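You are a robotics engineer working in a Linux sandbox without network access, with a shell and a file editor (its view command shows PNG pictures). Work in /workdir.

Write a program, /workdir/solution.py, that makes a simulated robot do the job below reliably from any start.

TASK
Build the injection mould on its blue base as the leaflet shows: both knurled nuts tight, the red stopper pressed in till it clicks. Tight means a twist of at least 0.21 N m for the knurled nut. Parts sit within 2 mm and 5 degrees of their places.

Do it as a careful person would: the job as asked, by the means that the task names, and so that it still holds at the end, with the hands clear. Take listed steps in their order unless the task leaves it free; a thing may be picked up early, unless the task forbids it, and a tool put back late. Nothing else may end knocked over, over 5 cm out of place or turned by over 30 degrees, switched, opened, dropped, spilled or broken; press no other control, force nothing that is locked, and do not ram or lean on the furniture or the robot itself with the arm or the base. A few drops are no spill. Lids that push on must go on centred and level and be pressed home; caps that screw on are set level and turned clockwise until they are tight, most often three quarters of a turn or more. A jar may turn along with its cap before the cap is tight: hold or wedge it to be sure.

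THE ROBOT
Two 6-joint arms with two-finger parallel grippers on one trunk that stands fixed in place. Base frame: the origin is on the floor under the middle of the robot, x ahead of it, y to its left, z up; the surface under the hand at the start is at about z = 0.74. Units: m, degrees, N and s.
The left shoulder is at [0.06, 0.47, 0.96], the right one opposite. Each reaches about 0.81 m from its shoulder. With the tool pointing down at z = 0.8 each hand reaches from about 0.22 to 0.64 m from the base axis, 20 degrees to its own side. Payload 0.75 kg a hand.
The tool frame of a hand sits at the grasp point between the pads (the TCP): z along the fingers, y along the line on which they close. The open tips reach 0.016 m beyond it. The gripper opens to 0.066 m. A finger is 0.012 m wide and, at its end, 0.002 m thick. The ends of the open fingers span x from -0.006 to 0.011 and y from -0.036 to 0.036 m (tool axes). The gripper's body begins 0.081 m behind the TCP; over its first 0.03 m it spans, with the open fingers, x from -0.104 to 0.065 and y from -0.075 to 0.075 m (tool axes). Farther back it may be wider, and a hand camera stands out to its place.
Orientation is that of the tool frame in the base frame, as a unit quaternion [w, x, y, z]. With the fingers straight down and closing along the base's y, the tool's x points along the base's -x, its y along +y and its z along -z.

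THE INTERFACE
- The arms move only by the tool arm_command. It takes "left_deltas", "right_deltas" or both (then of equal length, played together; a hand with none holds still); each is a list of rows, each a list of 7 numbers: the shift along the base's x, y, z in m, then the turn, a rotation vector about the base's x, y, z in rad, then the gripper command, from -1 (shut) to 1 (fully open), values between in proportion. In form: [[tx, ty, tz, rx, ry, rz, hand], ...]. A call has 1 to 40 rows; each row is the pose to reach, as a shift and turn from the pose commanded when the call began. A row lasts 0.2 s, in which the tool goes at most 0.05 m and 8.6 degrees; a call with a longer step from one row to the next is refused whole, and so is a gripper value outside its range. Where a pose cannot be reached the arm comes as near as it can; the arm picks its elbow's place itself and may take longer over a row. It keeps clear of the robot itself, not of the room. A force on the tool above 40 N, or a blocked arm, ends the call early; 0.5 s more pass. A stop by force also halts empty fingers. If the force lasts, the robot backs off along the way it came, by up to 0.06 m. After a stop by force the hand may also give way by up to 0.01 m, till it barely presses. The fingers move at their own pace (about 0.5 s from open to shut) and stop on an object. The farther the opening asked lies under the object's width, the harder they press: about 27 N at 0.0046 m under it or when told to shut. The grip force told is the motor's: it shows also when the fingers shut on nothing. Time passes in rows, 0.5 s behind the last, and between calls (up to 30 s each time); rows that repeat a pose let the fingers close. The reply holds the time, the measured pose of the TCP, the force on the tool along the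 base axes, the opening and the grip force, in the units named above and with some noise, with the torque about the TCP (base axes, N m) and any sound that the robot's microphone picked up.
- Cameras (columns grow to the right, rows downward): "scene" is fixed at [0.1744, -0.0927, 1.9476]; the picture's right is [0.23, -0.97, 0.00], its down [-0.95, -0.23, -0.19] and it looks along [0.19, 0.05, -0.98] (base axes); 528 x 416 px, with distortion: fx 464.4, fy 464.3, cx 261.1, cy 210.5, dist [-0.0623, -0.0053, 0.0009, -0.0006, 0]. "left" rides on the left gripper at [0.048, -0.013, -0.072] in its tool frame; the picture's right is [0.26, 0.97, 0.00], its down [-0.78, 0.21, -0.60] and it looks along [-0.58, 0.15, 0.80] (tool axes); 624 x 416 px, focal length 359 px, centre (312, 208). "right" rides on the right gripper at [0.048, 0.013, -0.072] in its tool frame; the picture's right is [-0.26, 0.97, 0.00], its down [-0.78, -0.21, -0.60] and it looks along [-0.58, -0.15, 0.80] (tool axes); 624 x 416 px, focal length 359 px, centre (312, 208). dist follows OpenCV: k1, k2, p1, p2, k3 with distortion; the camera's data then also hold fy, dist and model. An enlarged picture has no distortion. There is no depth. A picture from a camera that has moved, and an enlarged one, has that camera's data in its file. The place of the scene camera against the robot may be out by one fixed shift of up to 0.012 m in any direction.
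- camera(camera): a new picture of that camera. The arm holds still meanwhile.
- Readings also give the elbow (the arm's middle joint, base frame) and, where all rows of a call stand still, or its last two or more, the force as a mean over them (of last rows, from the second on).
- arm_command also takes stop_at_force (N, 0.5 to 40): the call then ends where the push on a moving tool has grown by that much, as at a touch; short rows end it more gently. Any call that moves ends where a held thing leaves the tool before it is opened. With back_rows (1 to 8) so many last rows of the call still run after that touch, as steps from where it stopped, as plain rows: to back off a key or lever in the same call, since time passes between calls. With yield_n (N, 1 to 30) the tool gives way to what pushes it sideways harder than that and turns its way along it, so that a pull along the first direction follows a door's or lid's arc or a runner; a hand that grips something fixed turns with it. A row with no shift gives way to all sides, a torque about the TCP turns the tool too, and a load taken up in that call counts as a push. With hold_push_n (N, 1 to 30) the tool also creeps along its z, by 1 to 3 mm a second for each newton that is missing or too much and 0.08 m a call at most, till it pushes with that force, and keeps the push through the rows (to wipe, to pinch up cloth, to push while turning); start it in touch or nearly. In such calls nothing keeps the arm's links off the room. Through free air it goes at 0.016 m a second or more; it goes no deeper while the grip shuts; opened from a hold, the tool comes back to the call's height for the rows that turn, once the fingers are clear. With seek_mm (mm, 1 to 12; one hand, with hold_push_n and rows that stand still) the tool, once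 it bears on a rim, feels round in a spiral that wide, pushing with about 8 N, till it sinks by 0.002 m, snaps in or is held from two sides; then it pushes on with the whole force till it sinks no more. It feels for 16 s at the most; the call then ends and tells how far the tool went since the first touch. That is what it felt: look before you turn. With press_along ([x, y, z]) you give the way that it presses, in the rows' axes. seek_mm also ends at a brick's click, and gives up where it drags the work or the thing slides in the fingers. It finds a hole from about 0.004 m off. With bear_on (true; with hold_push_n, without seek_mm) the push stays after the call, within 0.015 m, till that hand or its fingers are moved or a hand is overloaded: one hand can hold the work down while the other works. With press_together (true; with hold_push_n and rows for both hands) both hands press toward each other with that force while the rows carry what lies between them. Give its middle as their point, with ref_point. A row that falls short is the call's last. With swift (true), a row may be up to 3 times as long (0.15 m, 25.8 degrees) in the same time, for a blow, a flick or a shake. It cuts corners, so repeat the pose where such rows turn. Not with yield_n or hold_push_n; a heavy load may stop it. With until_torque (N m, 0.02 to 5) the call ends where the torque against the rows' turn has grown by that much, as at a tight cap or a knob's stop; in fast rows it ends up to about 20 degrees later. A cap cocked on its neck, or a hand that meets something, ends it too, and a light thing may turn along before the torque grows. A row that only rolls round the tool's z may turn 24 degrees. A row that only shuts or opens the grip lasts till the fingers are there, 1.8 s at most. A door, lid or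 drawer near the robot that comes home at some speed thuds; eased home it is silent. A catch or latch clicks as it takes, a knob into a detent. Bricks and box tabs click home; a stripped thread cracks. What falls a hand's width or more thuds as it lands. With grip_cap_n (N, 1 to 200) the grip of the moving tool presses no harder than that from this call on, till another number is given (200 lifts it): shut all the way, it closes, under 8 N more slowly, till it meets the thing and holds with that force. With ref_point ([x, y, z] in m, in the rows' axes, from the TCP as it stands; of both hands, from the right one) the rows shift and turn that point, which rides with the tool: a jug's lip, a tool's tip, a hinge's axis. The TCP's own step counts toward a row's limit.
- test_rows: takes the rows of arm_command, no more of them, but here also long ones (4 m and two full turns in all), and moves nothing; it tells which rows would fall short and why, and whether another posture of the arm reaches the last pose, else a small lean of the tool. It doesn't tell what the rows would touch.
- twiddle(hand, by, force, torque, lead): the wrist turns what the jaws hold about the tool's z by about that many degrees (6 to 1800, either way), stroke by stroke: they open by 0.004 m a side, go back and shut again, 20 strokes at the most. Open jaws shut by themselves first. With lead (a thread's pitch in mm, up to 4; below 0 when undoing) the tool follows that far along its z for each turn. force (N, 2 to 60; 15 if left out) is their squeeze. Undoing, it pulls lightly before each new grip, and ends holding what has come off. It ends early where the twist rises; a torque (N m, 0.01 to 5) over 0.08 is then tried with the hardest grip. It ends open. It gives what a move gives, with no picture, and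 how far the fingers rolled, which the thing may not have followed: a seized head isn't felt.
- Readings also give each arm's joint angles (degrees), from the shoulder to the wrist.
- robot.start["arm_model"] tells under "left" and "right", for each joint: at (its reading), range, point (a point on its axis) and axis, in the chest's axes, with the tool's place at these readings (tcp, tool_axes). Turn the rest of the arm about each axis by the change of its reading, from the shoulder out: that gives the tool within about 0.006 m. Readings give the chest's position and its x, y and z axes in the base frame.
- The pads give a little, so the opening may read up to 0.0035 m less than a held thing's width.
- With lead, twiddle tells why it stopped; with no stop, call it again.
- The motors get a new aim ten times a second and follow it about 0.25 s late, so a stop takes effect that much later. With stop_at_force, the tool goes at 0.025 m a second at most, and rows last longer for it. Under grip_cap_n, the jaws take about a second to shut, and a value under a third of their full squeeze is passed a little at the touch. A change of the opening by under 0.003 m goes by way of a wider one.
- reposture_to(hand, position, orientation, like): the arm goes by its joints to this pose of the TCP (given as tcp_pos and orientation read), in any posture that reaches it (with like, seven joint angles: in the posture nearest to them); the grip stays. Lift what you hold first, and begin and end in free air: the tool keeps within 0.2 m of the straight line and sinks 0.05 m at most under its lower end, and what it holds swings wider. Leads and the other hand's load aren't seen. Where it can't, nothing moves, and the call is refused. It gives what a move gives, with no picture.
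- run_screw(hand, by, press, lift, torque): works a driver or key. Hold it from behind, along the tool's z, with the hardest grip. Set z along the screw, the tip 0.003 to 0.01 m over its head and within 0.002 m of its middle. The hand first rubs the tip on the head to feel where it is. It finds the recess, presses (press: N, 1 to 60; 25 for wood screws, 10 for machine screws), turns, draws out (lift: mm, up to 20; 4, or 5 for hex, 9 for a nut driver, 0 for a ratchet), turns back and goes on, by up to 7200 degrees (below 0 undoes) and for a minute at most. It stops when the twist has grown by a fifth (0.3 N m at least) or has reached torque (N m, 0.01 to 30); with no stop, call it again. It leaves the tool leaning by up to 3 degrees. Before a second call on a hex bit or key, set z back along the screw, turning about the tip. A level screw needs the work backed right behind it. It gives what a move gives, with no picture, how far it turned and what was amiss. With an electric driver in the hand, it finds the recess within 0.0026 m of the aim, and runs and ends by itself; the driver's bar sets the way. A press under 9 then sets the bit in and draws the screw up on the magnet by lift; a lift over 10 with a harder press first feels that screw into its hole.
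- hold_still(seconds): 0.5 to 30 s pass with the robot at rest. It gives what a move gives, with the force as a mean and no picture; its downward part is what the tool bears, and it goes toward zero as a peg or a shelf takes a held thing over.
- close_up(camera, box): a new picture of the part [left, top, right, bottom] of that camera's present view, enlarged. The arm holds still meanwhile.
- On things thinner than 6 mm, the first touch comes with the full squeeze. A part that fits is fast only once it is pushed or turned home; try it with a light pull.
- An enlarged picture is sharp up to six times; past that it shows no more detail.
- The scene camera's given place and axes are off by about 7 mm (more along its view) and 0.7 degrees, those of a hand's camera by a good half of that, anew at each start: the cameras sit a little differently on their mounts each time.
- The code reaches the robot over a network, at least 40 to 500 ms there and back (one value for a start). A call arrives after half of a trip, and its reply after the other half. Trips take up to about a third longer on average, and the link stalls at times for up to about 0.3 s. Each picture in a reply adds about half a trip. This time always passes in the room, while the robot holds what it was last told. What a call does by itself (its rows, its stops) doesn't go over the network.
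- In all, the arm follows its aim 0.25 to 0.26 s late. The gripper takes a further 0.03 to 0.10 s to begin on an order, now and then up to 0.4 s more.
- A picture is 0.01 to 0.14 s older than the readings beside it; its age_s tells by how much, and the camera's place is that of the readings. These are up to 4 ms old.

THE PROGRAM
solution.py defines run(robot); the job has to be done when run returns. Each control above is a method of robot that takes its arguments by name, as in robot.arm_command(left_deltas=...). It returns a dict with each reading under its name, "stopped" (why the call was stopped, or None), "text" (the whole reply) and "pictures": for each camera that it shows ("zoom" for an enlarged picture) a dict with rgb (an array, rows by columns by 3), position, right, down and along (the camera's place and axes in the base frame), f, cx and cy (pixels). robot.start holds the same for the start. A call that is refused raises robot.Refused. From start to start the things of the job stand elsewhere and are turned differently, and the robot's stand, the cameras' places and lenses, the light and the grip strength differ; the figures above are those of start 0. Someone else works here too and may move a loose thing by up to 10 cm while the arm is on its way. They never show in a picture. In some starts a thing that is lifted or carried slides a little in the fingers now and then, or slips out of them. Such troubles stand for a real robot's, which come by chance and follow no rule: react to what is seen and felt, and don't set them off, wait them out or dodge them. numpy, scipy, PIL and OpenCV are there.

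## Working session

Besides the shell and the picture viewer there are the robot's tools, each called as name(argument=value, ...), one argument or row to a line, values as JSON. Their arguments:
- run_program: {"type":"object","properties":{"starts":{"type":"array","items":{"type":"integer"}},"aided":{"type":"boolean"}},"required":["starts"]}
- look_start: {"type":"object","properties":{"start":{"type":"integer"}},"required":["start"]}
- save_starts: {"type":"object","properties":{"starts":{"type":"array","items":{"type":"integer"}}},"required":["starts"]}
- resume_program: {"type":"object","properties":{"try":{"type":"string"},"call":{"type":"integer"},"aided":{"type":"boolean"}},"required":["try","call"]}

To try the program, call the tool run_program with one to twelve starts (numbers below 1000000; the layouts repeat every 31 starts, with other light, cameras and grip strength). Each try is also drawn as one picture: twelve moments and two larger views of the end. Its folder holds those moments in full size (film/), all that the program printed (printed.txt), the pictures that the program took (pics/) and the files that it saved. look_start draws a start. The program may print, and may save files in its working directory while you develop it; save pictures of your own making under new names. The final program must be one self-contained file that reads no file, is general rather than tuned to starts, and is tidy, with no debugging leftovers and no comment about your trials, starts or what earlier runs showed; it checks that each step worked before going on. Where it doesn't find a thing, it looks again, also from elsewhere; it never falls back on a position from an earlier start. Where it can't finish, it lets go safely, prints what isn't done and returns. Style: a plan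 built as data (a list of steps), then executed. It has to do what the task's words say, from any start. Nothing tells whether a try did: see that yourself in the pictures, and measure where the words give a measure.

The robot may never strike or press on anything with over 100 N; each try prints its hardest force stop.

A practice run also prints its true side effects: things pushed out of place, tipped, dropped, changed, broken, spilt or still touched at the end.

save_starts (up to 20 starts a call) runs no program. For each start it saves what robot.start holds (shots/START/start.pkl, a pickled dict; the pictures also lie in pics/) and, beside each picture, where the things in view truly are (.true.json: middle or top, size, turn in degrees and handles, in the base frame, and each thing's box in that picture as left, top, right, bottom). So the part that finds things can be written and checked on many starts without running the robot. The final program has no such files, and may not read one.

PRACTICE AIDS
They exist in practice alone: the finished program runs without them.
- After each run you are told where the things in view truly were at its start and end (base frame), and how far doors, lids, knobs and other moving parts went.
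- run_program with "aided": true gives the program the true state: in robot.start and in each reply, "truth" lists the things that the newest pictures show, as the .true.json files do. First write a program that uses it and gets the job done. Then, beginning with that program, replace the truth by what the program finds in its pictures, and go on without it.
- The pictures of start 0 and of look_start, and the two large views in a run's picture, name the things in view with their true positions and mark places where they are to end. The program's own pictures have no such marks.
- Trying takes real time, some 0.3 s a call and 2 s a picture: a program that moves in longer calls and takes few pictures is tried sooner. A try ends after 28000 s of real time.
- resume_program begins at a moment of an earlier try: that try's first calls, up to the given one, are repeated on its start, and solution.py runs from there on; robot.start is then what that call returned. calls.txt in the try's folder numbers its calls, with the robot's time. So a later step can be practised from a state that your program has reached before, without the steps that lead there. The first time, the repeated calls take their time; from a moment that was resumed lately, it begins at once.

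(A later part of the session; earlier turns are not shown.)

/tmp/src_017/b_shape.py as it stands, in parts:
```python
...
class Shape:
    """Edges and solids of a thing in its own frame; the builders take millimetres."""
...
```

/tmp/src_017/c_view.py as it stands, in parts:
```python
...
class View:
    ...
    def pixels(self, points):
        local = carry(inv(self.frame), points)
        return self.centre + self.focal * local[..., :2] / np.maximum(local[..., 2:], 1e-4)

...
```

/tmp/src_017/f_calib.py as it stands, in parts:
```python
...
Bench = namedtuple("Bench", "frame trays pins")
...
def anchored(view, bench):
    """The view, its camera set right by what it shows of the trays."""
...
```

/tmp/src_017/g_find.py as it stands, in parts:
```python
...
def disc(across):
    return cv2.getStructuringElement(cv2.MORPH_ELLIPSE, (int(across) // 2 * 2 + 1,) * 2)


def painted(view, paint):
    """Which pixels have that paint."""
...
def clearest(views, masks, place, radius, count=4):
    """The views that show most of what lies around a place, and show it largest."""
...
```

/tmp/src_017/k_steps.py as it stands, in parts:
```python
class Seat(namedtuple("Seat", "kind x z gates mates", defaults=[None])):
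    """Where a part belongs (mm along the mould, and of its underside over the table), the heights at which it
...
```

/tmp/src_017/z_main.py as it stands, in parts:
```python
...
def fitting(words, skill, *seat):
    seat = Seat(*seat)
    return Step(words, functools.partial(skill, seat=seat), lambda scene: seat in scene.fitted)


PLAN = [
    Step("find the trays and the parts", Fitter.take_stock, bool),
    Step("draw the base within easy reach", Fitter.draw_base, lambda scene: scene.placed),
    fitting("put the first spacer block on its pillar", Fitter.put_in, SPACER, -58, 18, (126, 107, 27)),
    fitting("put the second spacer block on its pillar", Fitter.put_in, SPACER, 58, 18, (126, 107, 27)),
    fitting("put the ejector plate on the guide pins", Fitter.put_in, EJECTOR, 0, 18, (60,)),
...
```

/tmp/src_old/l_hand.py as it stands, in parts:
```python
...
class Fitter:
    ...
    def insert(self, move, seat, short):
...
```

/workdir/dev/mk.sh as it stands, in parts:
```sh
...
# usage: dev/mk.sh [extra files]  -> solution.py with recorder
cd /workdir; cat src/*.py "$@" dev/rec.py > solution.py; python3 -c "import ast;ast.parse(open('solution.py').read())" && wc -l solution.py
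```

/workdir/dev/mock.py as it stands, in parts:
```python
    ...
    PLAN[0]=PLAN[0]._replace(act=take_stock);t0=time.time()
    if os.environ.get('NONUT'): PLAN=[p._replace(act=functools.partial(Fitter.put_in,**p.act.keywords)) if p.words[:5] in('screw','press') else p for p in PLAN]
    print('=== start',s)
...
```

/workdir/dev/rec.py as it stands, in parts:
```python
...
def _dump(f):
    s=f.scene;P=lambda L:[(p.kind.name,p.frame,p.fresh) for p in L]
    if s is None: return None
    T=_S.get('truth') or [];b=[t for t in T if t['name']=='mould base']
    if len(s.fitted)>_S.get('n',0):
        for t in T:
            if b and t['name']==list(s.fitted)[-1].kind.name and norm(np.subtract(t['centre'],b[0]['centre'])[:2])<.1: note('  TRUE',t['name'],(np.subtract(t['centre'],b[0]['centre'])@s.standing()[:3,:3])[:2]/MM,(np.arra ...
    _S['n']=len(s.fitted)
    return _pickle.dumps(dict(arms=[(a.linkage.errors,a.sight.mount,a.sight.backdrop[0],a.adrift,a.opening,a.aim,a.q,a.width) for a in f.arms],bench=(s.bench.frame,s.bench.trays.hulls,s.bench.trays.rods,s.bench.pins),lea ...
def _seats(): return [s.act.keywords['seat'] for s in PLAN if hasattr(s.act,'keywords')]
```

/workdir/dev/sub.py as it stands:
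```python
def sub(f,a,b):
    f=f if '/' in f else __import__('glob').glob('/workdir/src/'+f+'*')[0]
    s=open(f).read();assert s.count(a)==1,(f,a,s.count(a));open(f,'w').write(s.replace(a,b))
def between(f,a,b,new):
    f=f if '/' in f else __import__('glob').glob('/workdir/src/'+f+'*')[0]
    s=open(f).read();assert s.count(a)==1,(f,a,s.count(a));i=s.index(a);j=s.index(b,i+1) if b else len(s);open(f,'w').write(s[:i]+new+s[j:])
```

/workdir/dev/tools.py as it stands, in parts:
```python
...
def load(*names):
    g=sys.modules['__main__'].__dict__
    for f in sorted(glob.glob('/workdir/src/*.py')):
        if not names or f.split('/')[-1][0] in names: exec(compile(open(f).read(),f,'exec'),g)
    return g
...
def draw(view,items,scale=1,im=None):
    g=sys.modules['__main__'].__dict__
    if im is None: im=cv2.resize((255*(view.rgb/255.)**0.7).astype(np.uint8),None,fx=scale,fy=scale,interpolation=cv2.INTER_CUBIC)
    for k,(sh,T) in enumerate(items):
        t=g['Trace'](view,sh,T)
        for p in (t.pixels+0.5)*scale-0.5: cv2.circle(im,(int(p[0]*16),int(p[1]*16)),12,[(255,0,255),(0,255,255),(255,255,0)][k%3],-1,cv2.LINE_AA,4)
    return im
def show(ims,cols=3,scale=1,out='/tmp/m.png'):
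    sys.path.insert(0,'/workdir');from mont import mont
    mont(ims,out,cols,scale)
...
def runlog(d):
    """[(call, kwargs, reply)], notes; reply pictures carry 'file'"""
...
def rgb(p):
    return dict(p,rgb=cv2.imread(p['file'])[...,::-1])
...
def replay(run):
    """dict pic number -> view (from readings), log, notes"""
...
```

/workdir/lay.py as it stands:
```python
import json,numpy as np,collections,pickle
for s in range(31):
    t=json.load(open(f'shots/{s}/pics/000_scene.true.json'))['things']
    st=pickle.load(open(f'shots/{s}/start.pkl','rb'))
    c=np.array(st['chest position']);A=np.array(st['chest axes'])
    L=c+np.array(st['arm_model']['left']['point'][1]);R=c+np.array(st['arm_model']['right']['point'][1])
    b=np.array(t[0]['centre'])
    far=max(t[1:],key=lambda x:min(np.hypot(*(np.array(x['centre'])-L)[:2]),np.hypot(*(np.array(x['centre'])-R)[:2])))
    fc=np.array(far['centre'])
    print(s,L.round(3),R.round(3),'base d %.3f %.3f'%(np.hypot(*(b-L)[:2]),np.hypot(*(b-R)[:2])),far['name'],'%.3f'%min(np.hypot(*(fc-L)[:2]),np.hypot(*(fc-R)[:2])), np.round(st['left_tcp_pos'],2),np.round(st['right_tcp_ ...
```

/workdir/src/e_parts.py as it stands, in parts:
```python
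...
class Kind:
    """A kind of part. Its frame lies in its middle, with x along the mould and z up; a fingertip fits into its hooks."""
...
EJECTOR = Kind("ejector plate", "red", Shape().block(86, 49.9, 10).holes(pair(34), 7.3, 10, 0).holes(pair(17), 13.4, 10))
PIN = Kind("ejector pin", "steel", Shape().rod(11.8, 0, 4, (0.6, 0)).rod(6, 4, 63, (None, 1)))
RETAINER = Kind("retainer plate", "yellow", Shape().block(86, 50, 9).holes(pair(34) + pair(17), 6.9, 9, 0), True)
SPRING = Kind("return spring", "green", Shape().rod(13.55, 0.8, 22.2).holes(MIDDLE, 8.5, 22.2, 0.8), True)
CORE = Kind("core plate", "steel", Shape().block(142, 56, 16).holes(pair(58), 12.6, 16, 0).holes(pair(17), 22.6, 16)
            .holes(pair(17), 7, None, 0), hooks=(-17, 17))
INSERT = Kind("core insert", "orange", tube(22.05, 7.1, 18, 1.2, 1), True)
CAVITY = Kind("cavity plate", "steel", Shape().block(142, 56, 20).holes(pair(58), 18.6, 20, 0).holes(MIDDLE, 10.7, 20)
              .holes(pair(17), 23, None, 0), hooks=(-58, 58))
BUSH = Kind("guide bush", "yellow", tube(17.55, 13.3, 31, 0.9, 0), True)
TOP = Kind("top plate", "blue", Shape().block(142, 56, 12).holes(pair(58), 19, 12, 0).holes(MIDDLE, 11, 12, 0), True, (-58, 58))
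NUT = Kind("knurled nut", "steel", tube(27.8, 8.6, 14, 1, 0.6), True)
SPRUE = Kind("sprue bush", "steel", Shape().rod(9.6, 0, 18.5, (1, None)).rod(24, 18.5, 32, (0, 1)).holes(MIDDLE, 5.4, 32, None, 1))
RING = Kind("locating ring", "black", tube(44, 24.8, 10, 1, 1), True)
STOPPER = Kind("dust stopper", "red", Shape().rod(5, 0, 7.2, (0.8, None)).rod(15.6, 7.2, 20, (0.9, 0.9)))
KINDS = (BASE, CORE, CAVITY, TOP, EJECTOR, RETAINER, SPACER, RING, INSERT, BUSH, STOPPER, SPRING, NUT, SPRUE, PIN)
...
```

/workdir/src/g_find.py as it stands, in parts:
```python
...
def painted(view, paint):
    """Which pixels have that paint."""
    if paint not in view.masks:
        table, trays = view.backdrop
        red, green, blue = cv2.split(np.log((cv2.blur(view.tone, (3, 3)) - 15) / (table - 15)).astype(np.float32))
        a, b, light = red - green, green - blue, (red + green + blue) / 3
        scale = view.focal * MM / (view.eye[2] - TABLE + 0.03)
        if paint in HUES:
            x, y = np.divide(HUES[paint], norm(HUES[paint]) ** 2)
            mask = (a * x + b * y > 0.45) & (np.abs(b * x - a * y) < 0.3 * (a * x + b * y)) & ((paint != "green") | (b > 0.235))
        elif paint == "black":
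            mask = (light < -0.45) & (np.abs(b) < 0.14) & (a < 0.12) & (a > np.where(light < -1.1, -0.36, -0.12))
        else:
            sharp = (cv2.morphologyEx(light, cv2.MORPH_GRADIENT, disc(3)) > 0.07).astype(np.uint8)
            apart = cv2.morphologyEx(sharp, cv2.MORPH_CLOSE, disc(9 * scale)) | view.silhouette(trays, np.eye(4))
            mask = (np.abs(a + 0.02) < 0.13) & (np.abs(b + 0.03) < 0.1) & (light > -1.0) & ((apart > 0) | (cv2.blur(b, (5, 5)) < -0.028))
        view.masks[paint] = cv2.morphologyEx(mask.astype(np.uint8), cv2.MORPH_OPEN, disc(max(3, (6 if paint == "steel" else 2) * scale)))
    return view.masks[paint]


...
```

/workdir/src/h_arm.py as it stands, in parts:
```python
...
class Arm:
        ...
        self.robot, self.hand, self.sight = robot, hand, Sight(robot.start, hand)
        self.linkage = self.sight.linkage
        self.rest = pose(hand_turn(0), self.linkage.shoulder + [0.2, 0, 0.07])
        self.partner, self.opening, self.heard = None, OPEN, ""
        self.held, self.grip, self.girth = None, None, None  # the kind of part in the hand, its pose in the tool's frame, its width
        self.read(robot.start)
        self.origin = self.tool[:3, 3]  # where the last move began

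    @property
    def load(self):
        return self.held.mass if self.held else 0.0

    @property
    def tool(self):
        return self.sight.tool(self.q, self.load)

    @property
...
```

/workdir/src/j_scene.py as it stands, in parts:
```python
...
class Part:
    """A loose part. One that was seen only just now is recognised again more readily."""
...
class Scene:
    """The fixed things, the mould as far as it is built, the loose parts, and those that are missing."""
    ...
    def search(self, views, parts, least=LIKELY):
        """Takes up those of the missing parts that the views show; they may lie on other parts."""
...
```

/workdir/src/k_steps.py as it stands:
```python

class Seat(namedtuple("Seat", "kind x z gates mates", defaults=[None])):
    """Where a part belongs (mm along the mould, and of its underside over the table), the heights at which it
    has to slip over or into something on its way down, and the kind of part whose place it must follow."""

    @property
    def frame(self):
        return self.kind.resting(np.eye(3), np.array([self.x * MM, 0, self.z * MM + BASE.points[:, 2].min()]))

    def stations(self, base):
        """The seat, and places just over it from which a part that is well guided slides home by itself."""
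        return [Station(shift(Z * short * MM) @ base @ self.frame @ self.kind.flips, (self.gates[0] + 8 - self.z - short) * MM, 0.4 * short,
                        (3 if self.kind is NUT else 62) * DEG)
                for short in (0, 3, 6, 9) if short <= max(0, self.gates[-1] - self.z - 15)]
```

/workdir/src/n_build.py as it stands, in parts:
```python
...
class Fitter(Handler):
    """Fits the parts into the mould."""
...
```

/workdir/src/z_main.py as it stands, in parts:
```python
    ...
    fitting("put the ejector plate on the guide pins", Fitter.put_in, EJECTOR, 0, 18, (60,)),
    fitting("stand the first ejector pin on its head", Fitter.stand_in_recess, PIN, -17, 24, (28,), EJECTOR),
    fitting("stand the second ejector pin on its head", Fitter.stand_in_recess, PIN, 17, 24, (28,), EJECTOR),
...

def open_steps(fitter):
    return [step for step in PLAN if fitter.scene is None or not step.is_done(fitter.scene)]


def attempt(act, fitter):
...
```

```bash
cd /workdir && cat dev/x7.py dev/lay.py dev/n.sh dev/v.py; grep -n "STEP stand" runs/017_start1/notes.txt; dev/n.sh 017_1 | sed -n '/STEP stand the first ejector pin on its head 1/,/STEP put the retainer/p' | cut -c1-170
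```

```text
_full=run
def run(robot):
    s=_layout(robot)
    if s!=14: return _full(robot)
    f=Fitter(robot);f.take_stock();note('STEP',s,state=_dump(f))
    _try(f,lambda:f.draw_base() or f.scene.placed,8)
    for k,seat in enumerate(s for s in _seats() if s.kind is NUT):
        note('STEP nut',state=_dump(f))
        _try(f,lambda:f.screw_on(seat) or seat in f.scene.fitted,3)
        if k==1:
            arm=min(f.arms,key=lambda a:norm(gap(a.tool,f.scene.base)[:3]))
            arm.settle(pose(hand_turn(heading(-arm.tool[:3, 0])), f.scene.target(seat)[:3,3] + TIP[2] * Z), MM)
            arm.roll(-100*DEG,22*DEG);arm.set_jaws(0)
            for a in [*range(-98,-70,2),*range(-70,0,5)]: arm.roll(a*DEG,2*DEG)
            arm.roll(150*DEG,8*DEG);arm.set_jaws(.04);arm.rise(.03);f.sight_mould(arm)


_L={0: [[[0.519, -0.026]], [[0.59, 0.198]]], 1: [[[0.518, -0.015]], [[0.595, 0.2]]], 2: [[[0.566, -0.035]], [[0.624, 0.171]]], 3: [[[0.514, -0.025]], [[0.595, 0.2]]], 4: [[[0.538, -0.133]], [[0.645, 0.1]]], 5: [[[0.484, -0.08]], [[0.595, 0.15]]], 6: [[[0.501, -0.068]], [[0.595, 0.15]]], 7: [[[0.526, -0.138]], [[0.595, 0.1]]], 8: [[[0.511, -0.036]], [[0.555, 0.177]]], 9: [[[0.547, -0.04]], [[0.645, 0.2]]], 10: [[[0.561, 0.035]], [[0.645, 0.25]]], 11: [[[0.521, -0.013]], [[0.595, 0.2]]], 12: [[[0.5, -0.007]], [[0.595, 0.2]]], 13: [[[0.519, -0.031]], [[0.595, 0.2]]], 14: [[[0.507, 0.059]], [[0.595, 0.3]]], 15: [[[0.435, 0.015]], [[0.545, 0.25]]], 16: [[[0.551, 0.035]], [[0.618, 0.297]]], 17: [[[0.438, -0.136]], [[0.545, 0.1]]], 18: [[[0.552, 0.025]], [[0.645, 0.25]]], 19: [[[0.55, -0.066]], [[0.645, 0.15]]], 20: [[[0.568, -0.082]], [[0.645, 0.15]]], 21: [[[0.461, 0.006]], [[0.545, 0.25]]], 22: [[[0.487, -0.028]], [[0.595, 0.2]]], 23: [[[0.443, -0.082]], [[0.545, 0.15]]], 24: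 [[[0.508, 0.088]], [[0.595, 0.3]]], 25: [[[0.486, -0.057]], [[0.595, 0.15]]], 26: [[[0.547, 0.014]], [[0.645, 0.25]]], 27: [[[0.523, 0.015]], [[0.645, 0.25]]], 28: [[[0.566, 0.091]], [[0.645, 0.3]]], 29: [[[0.494, 0.067]], [[0.595, 0.3]]], 30: [[[0.565, 0.023]], [[0.645, 0.25]]]}
def _layout(robot):
    T=robot.start['truth']
    return min(_L,key=lambda s:sum(norm(np.subtract(t['centre'][:2],c[0])) for n,c in zip(('mould base','core plate'),_L[s]) for t in T if t['name']==n and c)+.01*(not all(_L[s])))
def _try(f,act,n=5):
    for _ in range(n):
        try:
            r=act()
            if r: return r
        except Trouble as t:
            note('TROUBLE',str(t));attempt(Fitter.recover,f)
    raise Trouble('gave up')
#!/bin/bash
# n.sh RUN_START [grep -v pattern]
d=/workdir/runs/${1/_/_start}; cat $d/printed.txt | tail -5; grep -v -E "${2:-follow|found|calibration}" $d/notes.txt | tr -s ' ' | sed 's/\[ /[/g; s/ \]/]/g' | cut -c1-170
"""v.py RUN PIC[:zoom].. : noted pictures with their fitted outlines; zoom>0 crops about the last item"""
import sys;sys.path.insert(0,'dev')
from tools import *
load();K={k.name:k for k in KINDS}
ims=[]
for a in sys.argv[1:]:
    if '_' in a: log,notes=runlog(a.replace('_','_start'));P=[p for c,kw,r in log[1:] if not isinstance(r,str) for p in r['pictures'].values()];continue
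    raw=a.endswith('r');a=a.rstrip('r');n,z=(a.split(':')+[0])[:2];n=int(n);z=float(z)
    N=[kw for c,p,t,kw in notes if p==n and 'view' in kw];v=View(rgb(P[n-1]),N[-1]['view'] if N else np.eye(4));sc=(z or 1)*624/v.size[0]
    items=[(K[k].shape,f) for kw in N for k,f in kw['items']]
    im=draw(v,[],sc)
    for k,(sh,T) in enumerate([] if raw else items):
        for p in (Trace(v,sh,T,[i for j,i in enumerate(items) if j!=k and not(i[0] is sh and norm(i[1][:3,3]-T[:3,3])<.012)]).pixels+.5)*sc-.5: cv2.circle(im,(int(p[0]*16),int(p[1]*16)),10,[(255,0,255),(0,255,255),(255,255,0)][k%3],-1,cv2.LINE_AA,4)
    if z: im=cv2.getRectSubPix(im,(624,416),tuple((v.pixels(items[-1][1][:3,3]) if items else v.centre)*sc))
    im=cv2.resize(im,(624,416));cv2.putText(im,str(n),(3,18),0,.6,(255,255,0),2);ims.append(im)
show(ims,3 if len(ims)!=4 else 2,1 if len(ims)<5 else .85)
201: 359.3 c162 p45 STEP stand the first ejector pin on its head 1
230: 395.4 c182 p52 STEP stand the second ejector pin on its head 1
325: 530.0 c252 p71 STEP stand the first ejector pin on its head 2
363: 588.9 c281 p80 STEP stand the first ejector pin on its head 3
392: 633.6 c301 p86 STEP stand the second ejector pin on its head 2
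408: 660.4 c314 p89 STEP stand the second ejector pin on its head 3
423: 688.6 c327 p92 STEP stand the second ejector pin on its head 4
431: 704.5 c333 p95 STEP stand the second ejector pin on its head 5
441: 735.5 c343 p99 STEP stand the second ejector pin on its head 6
471: 827.0 c388 p120 STEP stand the second ejector pin on its head 7
480: 852.2 c397 p124 STEP stand the second ejector pin on its head 8
503: 925.9 c436 p142 STEP stand the second ejector pin on its head 9
525: 994.5 c474 p160 STEP stand the second ejector pin on its head 10
547:1065.1 c512 p178 STEP stand the second ejector pin on its head 11
569:1134.0 c550 p196 STEP stand the second ejector pin on its head 12
598:1223.2 c594 p217 STEP stand the second ejector pin on its head 13
607:1249.5 c603 p221 STEP stand the second ejector pin on its head 14
 359.3 c162 p45 STEP stand the first ejector pin on its head 1
 359.3 c162 p45 route ejector pin [0, 1] 3.23 left lean 0 0 slack 169 48 roll 6 30 tip [0. 0. 6.5] checked 2 2
 365.6 c164 p46 confirm ejector pin 0.42 [1.03 -0.83 0.07 -0.18 0.12 0.]
 367.7 c165 p46 settled 1.00 [0.55 0.06 0.67 0.16 -0.09 0.05]
 371.0 c167 p46 gripped ejector pin 4.80 of 6.00 21.90
 371.0 c167 p46 vantage 0.36 0.36 [0. 0. 0.]
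 377.1 c169 p47 grip ejector pin 0.70 [-0.41 -0.2 0.31 -0.24 -0.8 -0.]
 377.1 c170 p48 mould 0.73 80.71 [-0.63 0.38 -1.55 -0.09 0.09 0.16]
 381.7 c172 p48 gauge [-8.51 -1.09 27.91]
 384.4 c173 p48 sunk 21 [-3.25 -3.86 27.95] BLOCKED
 386.3 c175 p49 grip ejector pin 0.68 [-0.02 -0.05 0.25 0.51 0.57 0.]
 386.3 c176 p50 mould 0.76 79.67 [-0.02 0.21 -0.21 0.02 -0.07 -0.05]
 389.8 c177 p50 sunk 21 [-0.36 -1.03 23.66] OK
 393.2 c180 p51 mould 0.71 137.32 [0.03 -0.47 -1.65 -0.13 0.04 0.19]
 393.2 c180 p51 seated ejector pin 0.63 [0.49 0.75 3.13 0.2 -0.54 -0.]
 395.4 c182 p52 mould 0.73 148.55 [0.18 -0.11 -1.22 -0.16 0.06 -0.13]
 395.4 c182 p52 seated ejector pin 0.64 [-0.65 0.41 0.12 -0. -0.37 -0.]
 395.4 c182 p52 TRUE ejector pin [-16.97 1.45] [24. 87.] 0 -59.00
 395.4 c182 p52 STEP stand the second ejector pin on its head 1
 395.4 c182 p52 route ejector pin [0, 1] 3.06 left lean 0 0 slack 191 77 roll 0 2 tip [0. 0. 6.5] checked 2 2
 400.9 c184 p53 confirm ejector pin 0.33 [0.02 -0.71 -0.02 -0.05 0.01 -0.]
 403.0 c185 p53 settled 1.00 [-0.58 0.49 0.89 -0.06 -0.18 -0.12]
 406.4 c187 p53 gripped ejector pin 4.80 of 6.00 21.70
 406.4 c187 p53 vantage 0.14 0.14 [0. 0. 0.]
 413.7 c189 p54 grip ejector pin 0.68 [-1.58 -0.18 0.94 -0.14 -0.07 0.]
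 413.7 c190 p55 mould 0.63 174.36 [0.47 -0.1 -0.96 -0.19 0.08 -0.12]
 418.3 c192 p55 gauge [-9.36 0.72 27.05]
 421.0 c193 p55 sunk 21 [-2.47 -4.89 27.79] BLOCKED
 422.9 c195 p56 grip ejector pin 0.70 [0.43 -0.08 0.05 0.43 1.56 -0.01]
 422.9 c196 p57 mould 0.60 152.04 [-0.14 0.02 -0.09 -0.05 -0.08 0.]
 426.0 c197 p57 sunk 21 [1.33 -1.15 23.97] OK
 429.5 c200 p58 mould 0.64 179.14 [0.61 0.1 -1.72 -0.37 0.32 -0.43]
 429.5 c200 p58 seated ejector pin 0.66 [-0.38 -0.56 0. 0.02 -0.69 -0.]
 429.5 c200 p58 TRUE ejector pin [17. -0.29] [24. 87.] 0 -45.00
 429.5 c200 p58 TRUE ejector pin [-17. 0.29] [24. 87.] 0 -59.00
 429.5 c200 p58 STEP put the retainer plate over the pins 1
```

```bash
cd /workdir && grep -h "TROUBLE\|TRUE" runs/01[67]_start*/notes.txt | grep TROUBLE | sed 's/.*TROUBLE//' | cut -c1-90 | sort | uniq -c | sort -rn; for d in runs/01[4-7]*; do echo $d $(grep -c "gripped" $d/notes.txt) $(grep -c "left the tool\|slipped" $d/notes.txt); done
```

```text
      8  Trouble('the knurled nut has moved')
      4  Trouble('the ejector pin was not found')
      4  Trouble('the ejector pin is not where it was')
      4  Trouble('the ejector pin cannot be grasped where it lies')
      2  Trouble('the spacer block is not where it was')
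      2  Trouble('the knurled nut is not where it was')
      2  Trouble('the cavity plate does not sit right')
      2  Trouble('the arm was stopped: stopped in row 9 (right hand): the held thing left the tool
      1  the knurled nut is not where it was
      1  the arm was stopped: stopped in row 13 (left hand): the held thing left the tool; the com
      1  Trouble('the retainer plate does not go in')
      1  Trouble('the ejector pin does not sit right')
      1  Trouble('the arm was stopped: stopped in row 8 (left hand): the held thing left the tool;
      1  Trouble('the arm was stopped: stopped in row 14 (right hand): the held thing left the too
      1  Trouble('the arm was stopped: stopped in row 10 (right hand): the held thing left the too
runs/014_start14 4 0
runs/014_start22 4 0
runs/015_start1 8 0
runs/015_start12 13 2
runs/015_start14 2 0
runs/015_start22 14 0
runs/016_start14 4 1
runs/016_start22 2 0
runs/016_start3 3 0
runs/016_start9 3 0
runs/017_start1 13 0
runs/017_start12 31 4
runs/017_start14 4 0
runs/017_start22 23 1
```

```bash
cd /workdir && export OMP_NUM_THREADS=1 && python3 - <<'E'
import sys;sys.path.insert(0,'dev')
from sub import *
sub('dev/rec.py',"fitted=[(k.kind.name,k.x,v) for k,v in s.fitted.items()]","fitted=[(k.kind.name,k.x) for k in s.fitted]")
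between('k_','class Seat','    @property','''class Seat(namedtuple("Seat", "kind x z gates")):
    """Where a part belongs (mm along the mould, and of its underside over the table), and the heights at
    which it has to slip over or into something on its way down."""

''')
between('z_','    fitting("stand the first',']\n\n\ndef open_steps','''    fitting("stand the first ejector pin on its head", Fitter.stand_in_recess, PIN, -17, 24, (28,)),
    fitting("stand the second ejector pin on its head", Fitter.stand_in_recess, PIN, 17, 24, (28,)),
    fitting("put the retainer plate over the pins", Fitter.put_in, RETAINER, 0, 28, (87, 60)),
    fitting("put the first return spring on its guide pin", Fitter.put_in, SPRING, -34, 37.8, (61,)),
    fitting("put the second return spring on its guide pin", Fitter.put_in, SPRING, 34, 37.8, (61,)),
    fitting("put the core plate on the pillars", Fitter.put_in, CORE, 0, 60.8, (126, 107, 87)),
    fitting("put the first core insert into its pocket", Fitter.put_in, INSERT, -17, 68.8, (87, 77)),
    fitting("put the second core insert into its pocket", Fitter.put_in, INSERT, 17, 68.8, (87, 77)),
    fitting("lay the cavity plate on the core plate", Fitter.lay_centred, CAVITY, 0, 76.8, (126, 87)),
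    fitting("put the first guide bush on its pillar", Fitter.put_in, BUSH, -58, 76.8, (126, 107, 97)),
    fitting("put the second guide bush on its pillar", Fitter.put_in, BUSH, 58, 76.8, (126, 107, 97)),
    fitting("put the top plate on the bushes", Fitter.put_in, TOP, 0, 96.8, (126, 108)),
    fitting("screw the first knurled nut tight", Fitter.screw_on, NUT, -58, 108.8, (126,)),
    fitting("screw the second knurled nut tight", Fitter.screw_on, NUT, 58, 108.8, (126,)),
    fitting("put the sprue bush into the top plate", Fitter.put_in, SPRUE, 0, 90.8, (109, 97)),
    fitting("put the locating ring round the sprue bush", Fitter.put_in, RING, 0, 108.8, (123,)),
    fitting("press the stopper in till it clicks", Fitter.press_in, STOPPER, 0, 115.8, (123,)),
''')
E
dev/n.sh 016_3 | cut -c1-150 | sed -n '1,80p'
```

```text
Trouble: the ejector pin is not where it was
 67.6 c40 p18 STEP 3
 90.8 c42 p19 confirm sprue bush 0.56 [-0.95 0.95 -1.09 -0.33 0.06 -0.12]
 90.8 c42 p19 SPRUE [0. 0.01 1.] [0.39 -0.39 0.76]
 90.8 c42 p19 route dust stopper [0, 1] 3.49 right lean 0 0 slack 150 264 roll 7 -1 tip [0. 0. -0.4] checked 2 2
 94.1 c44 p20 confirm dust stopper 0.56 [-1.7 0.62 -0.62 -0.05 -0.2 0.01]
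 96.1 c45 p20 settled 1.00 [0.72 -0.67 0.12 0.01 0.26 0.11]
 99.2 c47 p20 gripped dust stopper 14.50 of 15.60 32.90
 103.1 c49 p21 grip dust stopper 0.52 [0.17 0.07 0.21 0.26 0.75 -0.]
 107.8 c51 p21 STOPDOWN [2.81 0.82 -0.6] F [-4.0, -1.4, 16.5] None right joints allow a turn about the tool's z of: [170.0, -170.0] | heard: snap
 112.1 c53 p21 STOPDOWN [3.85 0.4 -1.09] F [-2.9, 0.1, 14.6] None right joints allow a turn about the tool's z of: [170.0, -170.0]
 116.4 c55 p21 STOPDOWN [2.83 1.24 -1.47] F [-3.2, -0.5, 15.6] None right joints allow a turn about the tool's z of: [170.0, -170.0]
 120.6 c57 p21 STOPDOWN [1.17 -0.18 -1.69] F [-2.1, -1.0, 16.7] None right joints allow a turn about the tool's z of: [170.0, -170.0]
 122.6 c59 p22 PRESS 6 [1.17 -0.27 -1.7] F [1.6, 0.4, 11.5] None right joints allow a turn about the tool's z of: [170.0, -170.0]
 125.0 c61 p23 PRESS 10 [1.41 -0.47 -1.74] F [-1.0, 1.2, 16.4] None right joints allow a turn about the tool's z of: [170.0, -170.0]
 127.8 c63 p24 PRESS 14 [1.31 -0.61 -1.66] F [-0.8, 1.0, 16.9] None right joints allow a turn about the tool's z of: [170.0, -170.0]
 131.1 c65 p25 PRESS 18 [1.14 -0.67 -1.81] F [1.0, 0.2, 20.1] None right joints allow a turn about the tool's z of: [170.0, -170.0]
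 134.9 c67 p26 PRESS 24 [1.19 -0.87 -1.78] F [0.8, 0.2, 26.1] None right joints allow a turn about the tool's z of: [170.0, -170.0]
 139.4 c72 p28 route ejector pin [0, 30] 4.64 left lean 54 35 slack 285 80 roll -29 -69 tip [-1.64 0. 21.35] checked 24 71
 150.1 c75 p29 confirm ejector pin 0.41 [3.28 0.1 -0.06 0.06 0.03 0.]
 152.2 c76 p29 settled 1.00 [-0.52 -0.65 0.34 0.08 0.01 -0.15]
 155.3 c78 p29 gripped ejector pin 4.60 of 6.00 33.40
 163.6 c81 p30 grip ejector pin 0.56 [0.23 0.36 -0.39 -0.1 -0.05 -0.15]
 170.9 c86 p31 confirm ejector pin 0.37 [-4.76 0.08 -0.32 -0.6 -1.07 1.78]
 170.9 c86 p31 TROUBLE Trouble('the ejector pin is not where it was')
 192.5 c93 p34 route ejector pin [0, 18] 5.00 left lean 54 35 slack 284 199 roll -28 -119 tip [-1.64 0. 21.35] checked 14 29
 205.1 c96 p35 confirm ejector pin 0.43 [3.31 0.03 -0.14 0.04 -0.02 -0.]
 207.2 c97 p35 settled 1.00 [-0.48 -1.05 -1.25 -0.05 0.15 -0.31]
 210.0 c99 p35 gripped ejector pin 4.60 of 6.00 33.40
 217.7 c101 p36 grip ejector pin 0.59 [0.92 0.35 -0.24 -0.09 0.32 -0.13]
 225.1 c106 p37 confirm ejector pin 0.53 [-0.37 -1.17 -1.34 1.61 -2.82 -0.19]
 244.0 c114 p40 STEP
 313.7 c153 p58 real 472 s cpu 36 s
```

```bash
cd /workdir && export OMP_NUM_THREADS=1 && python3 dev/v.py 016_3 31r 32r 33r 38r 39r 40r 017_1 76r 78r 79r
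```

```text
(no output)
```

View /tmp/m.png

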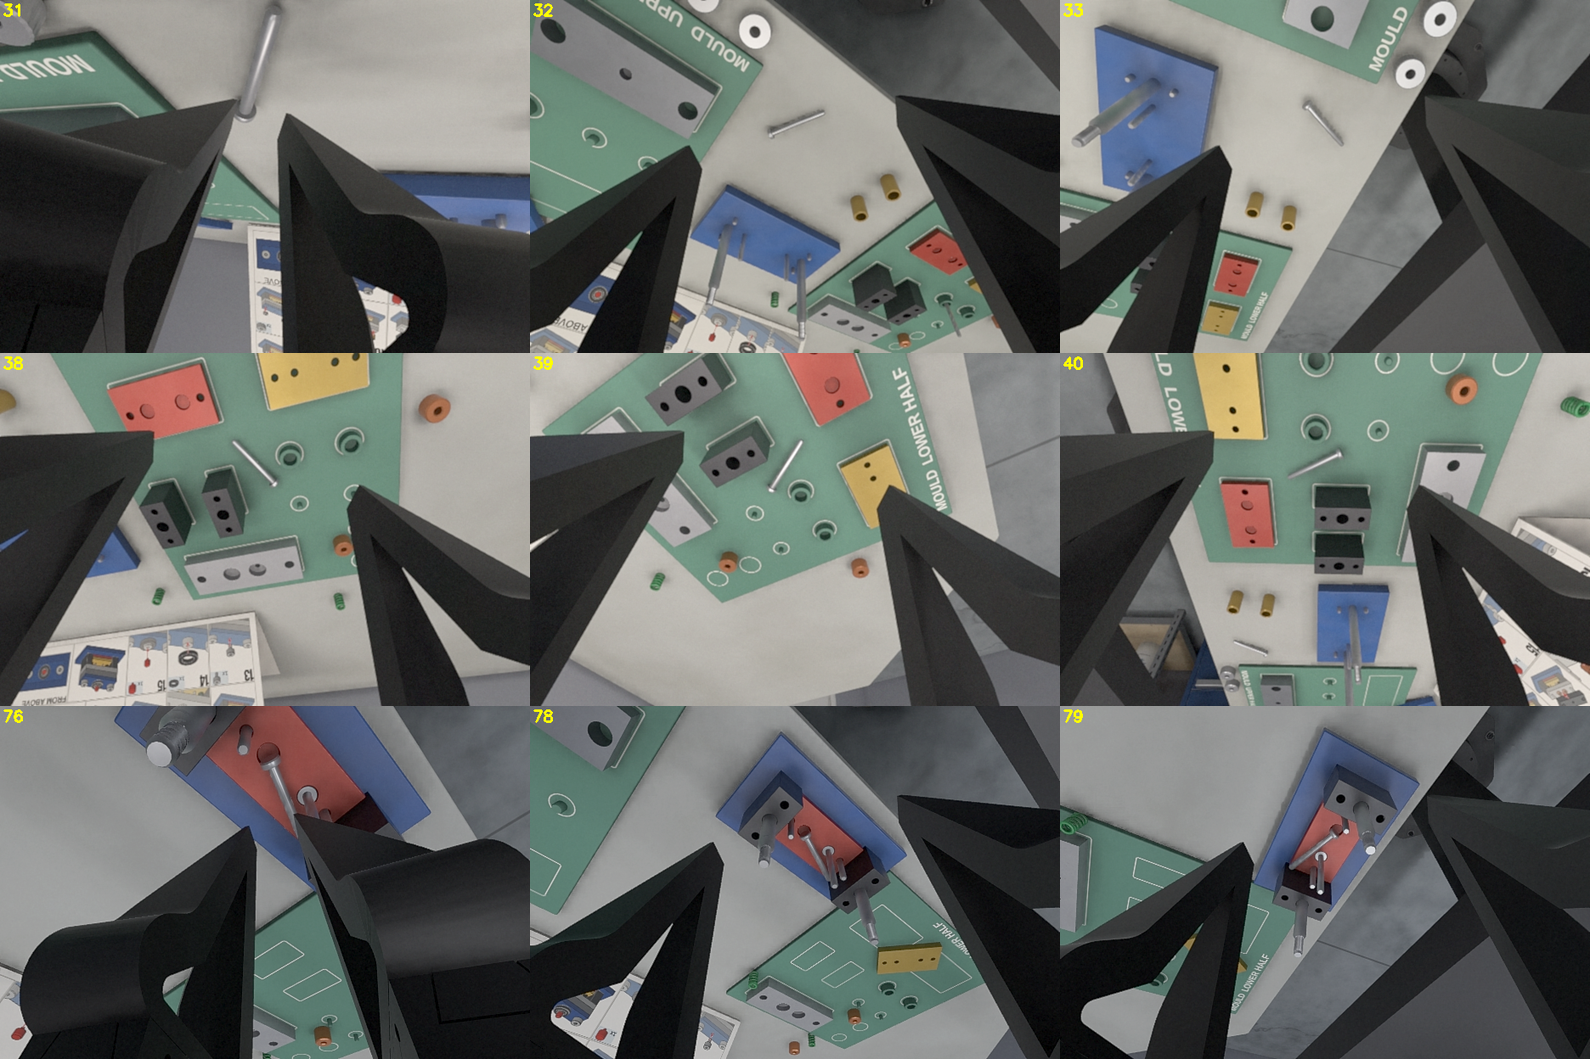

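```bash
cd /workdir && export OMP_NUM_THREADS=1 && python3 - <<'E'
import sys;sys.path.insert(0,'dev')
from sub import *
sub('e_parts','PIN = Kind("ejector pin", "steel"','PIN = Kind("ejector pin", "thin steel"')
sub('g_','disc(max(3, (6 if paint == "steel" else 2) * scale))','disc(max(3, {"steel": 6, "thin steel": 3.2}.get(paint, 2) * scale))')
E
cat > dev/pintest.py <<'E'
import sys;sys.path.insert(0,'dev')
from tools import *
load();K={k.name:k for k in KINDS}
def scene_at(run,call):
    log,notes=runlog(run);S=pickle.loads([n for n in notes if n[3].get('state') and n[0]<=call][-1][3]['state'])
    frame,hulls,rods,pins=S['bench'];s=Scene(Bench(frame,Shape(hulls,rods),pins),S['leaflet'])
    s.base,s.placed=S['base'],S['placed']
    seats=[x.act.keywords['seat'] for x in PLAN if hasattr(x.act,'keywords')]
    s.fitted=[k for n,x,*_ in S['fitted'] for k in seats if (k.kind.name,k.x)==(n,x)]
    s.loose,s.missing=([Part(K[n],*r) for n,*r in S[k]] for k in('loose','missing'))
    return s
CASES=[('016_start3',114,[32,33],1),('016_start3',114,[32,33,34],1),('016_start3',114,[38,39],1),('016_start3',114,[38,39,40],1),('016_start3',114,range(41,59),2),('017_start1',281,[78,79],1),('017_start1',281,[78,79,80],1),('017_start1',388,range(103,121),1)]
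def case(k):
    run,call,pics,n=CASES[k];V=replay(run)[0];s=scene_at(run,call)
    s.loose=[p for p in s.loose if p.kind is not PIN];s.missing=[Part(PIN,None) for _ in range(n)];s.decoys=[]
    return s,[anchored(V[p](),s.bench) for p in pics]
if __name__=='__main__':
    ims=[]
    if sys.argv[1]=='m':
        for k in (1,3,6):
            s,views=case(k)
            for v in views:
                im=v.rgb.copy();im[painted(v,'thin steel')>0]=(255,0,255);ims.append(cv2.addWeighted(im,.5,v.rgb,.5,0))
    else:
        for k in map(int,sys.argv[1:]):
            s,views=case(k);t=time.time();print('case',k);n=len(s.loose);s.search(views,list(s.missing));print(' %.1f s'%(time.time()-t))
            for p in s.loose[n:]:
                v=clearest(views,[v.free for v in views],p.frame[:3,3],.03)[0]
                ims.append(cv2.getRectSubPix(draw(v,[(PIN.shape,p.frame)],3),(400,300),tuple(v.pixels(p.frame[:3,3])*3)))
    show(ims,3,.8 if sys.argv[1]=='m' else 1)
E
python3 dev/pintest.py m; dev/n.sh 017_1 "follow|settled" | sed -n '/p80 STEP/,/p142 STEP/p' | cut -c1-150
```

```text
 588.9 c281 p80 STEP stand the first ejector pin on its head 3
 588.9 c281 p80 route ejector pin [0, 1] 3.31 left lean 0 0 slack 77 47 roll 2 30 tip [0. 0. 6.5] checked 2 2
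 602.8 c284 p81 confirm ejector pin 0.46 [0.68 -0.81 -0.08 0.02 -0.01 -0.]
 608.2 c287 p81 gripped ejector pin 4.80 of 6.00 21.90
 608.2 c287 p81 vantage 0.42 0.40 [-17.68 17.68 0.]
 612.9 c289 p82 grip ejector pin 0.65 [0.34 -0.02 -0.74 0.44 -0.07 -0.]
 612.9 c290 p83 mould 0.66 100.63 [-0.95 1.21 -1.25 -0.23 0.06 -0.11]
 621.9 c293 p83 gauge [-9.9 -1.58 26.68]
 624.6 c294 p83 sunk 21 [-7.69 -5.86 28.02] BLOCKED
 626.6 c296 p84 grip ejector pin 0.65 [1.69 -0.49 -0.06 -0.84 0.61 0.01]
 626.6 c297 p85 mould 0.60 60.36 [0.23 0.27 -0.11 0.02 -0.03 -0.04]
 630.0 c298 p85 sunk 21 [-0.36 -0.52 23.87] OK
 633.6 c301 p86 mould 0.68 138.16 [0.01 -0.48 -1.62 0.05 0.05 -0.22]
 633.6 c301 p86 seated ejector pin 0.59 [0.28 0.38 -0.33 0.14 1.03 -0.]
 633.6 c301 p86 TRUE ejector pin [-16. 0.36] [24. 87.] 0 -74.00
 633.6 c301 p86 TRUE ejector pin [13.75 -11.32] [24. 41.] 93 268.00
 633.6 c301 p86 STEP stand the second ejector pin on its head 2
 633.6 c301 p86 drag 0 1000.00
 633.6 c301 p86 route return spring [0, 4] 4.03 left lean 14 14 slack 25 162 roll 42 3 tip [1.04 0. -3.16] checked 3 57
 641.9 c303 p87 confirm return spring 0.61 [-0.85 -1.65 -1.05 0.22 0.38 0.14]
 648.6 c307 p87 gripped return spring 12.30 of 13.60 21.90
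 652.9 c309 p88 grip return spring 0.49 [0.66 -0.21 -0.88 0.15 0.36 -0.04]
 660.4 c314 p89 confirm return spring 0.64 [0.03 0.45 -0.21 0.15 0.33 0.01]
 660.4 c314 p89 STEP stand the second ejector pin on its head 3
 660.4 c314 p89 drag 0 1000.00
 660.4 c314 p89 route core plate [0, 66] 4.27 left lean 9 9 slack 34 209 roll -108 17 tip [-1.04 0. -5.91] checked 2 73
 669.5 c317 p90 confirm core plate 0.80 [0.71 -1.24 -1.6 -0.26 0.67 -0.08]
 675.3 c320 p90 gripped core plate 55.90 of 56.00 22.00
 681.3 c322 p91 grip core plate 0.76 [-0.44 -0.31 0.34 -0.15 -0.3 0.04]
 688.6 c327 p92 confirm core plate 0.74 [1.06 -0.31 -0.2 0. -0.23 -0.39]
 688.6 c327 p92 STEP stand the second ejector pin on its head 4
 688.6 c327 p92 drag 0 1000.00
 688.6 c327 p92 TROUBLE Trouble('the ejector pin cannot be grasped where it lies')
 697.6 c331 p94 found ejector pin [394.81 -39.13 748.46] tilt 82 0.37
 704.5 c333 p95 found ejector pin [336.25 -171.82 753.91] tilt 89 0.33
 704.5 c333 p95 STEP stand the second ejector pin on its head 5
 704.5 c333 p95 route ejector pin [0, 1] 5.32 right lean 34 54 slack 286 177 roll 47 126 tip [1.64 0. 21.35] checked 2 2
 715.7 c336 p96 confirm ejector pin 0.04 [-7.66 0.89 0.07 -0. -0. 0.26]
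 715.7 c336 p96 TROUBLE Trouble('the ejector pin is not where it was')
 735.5 c343 p99 STEP stand the second ejector pin on its head 6
 806.1 c382 p117 found ejector pin [343.1 -47.09 772.87] tilt 104 0.41
 806.1 c382 p117 drag 0 1000.00
 806.1 c382 p117 TROUBLE Trouble('the ejector pin cannot be grasped where it lies')
 819.8 c386 p119 found ejector pin [418.12 379.25 767.13] tilt 89 0.41
 827.0 c388 p120 found ejector pin [418.12 379.25 767.13] tilt 89 0.41
 827.0 c388 p120 STEP stand the second ejector pin on its head 7
 827.0 c388 p120 route ejector pin [0, 1] 4.23 left lean 29 59 slack 119 191 roll 5 -135 tip [3.46 0. 8.5] checked 2 2
 837.1 c391 p121 confirm ejector pin 0.01 [-0.23 -0.77 0.06 0. 0. 0.94]
 837.1 c391 p121 TROUBLE Trouble('the ejector pin is not where it was')
 852.2 c397 p124 STEP stand the second ejector pin on its head 8
 925.9 c436 p142 TROUBLE Trouble('the ejector pin was not found')
 925.9 c436 p142 STEP stand the second ejector pin on its head 9
```

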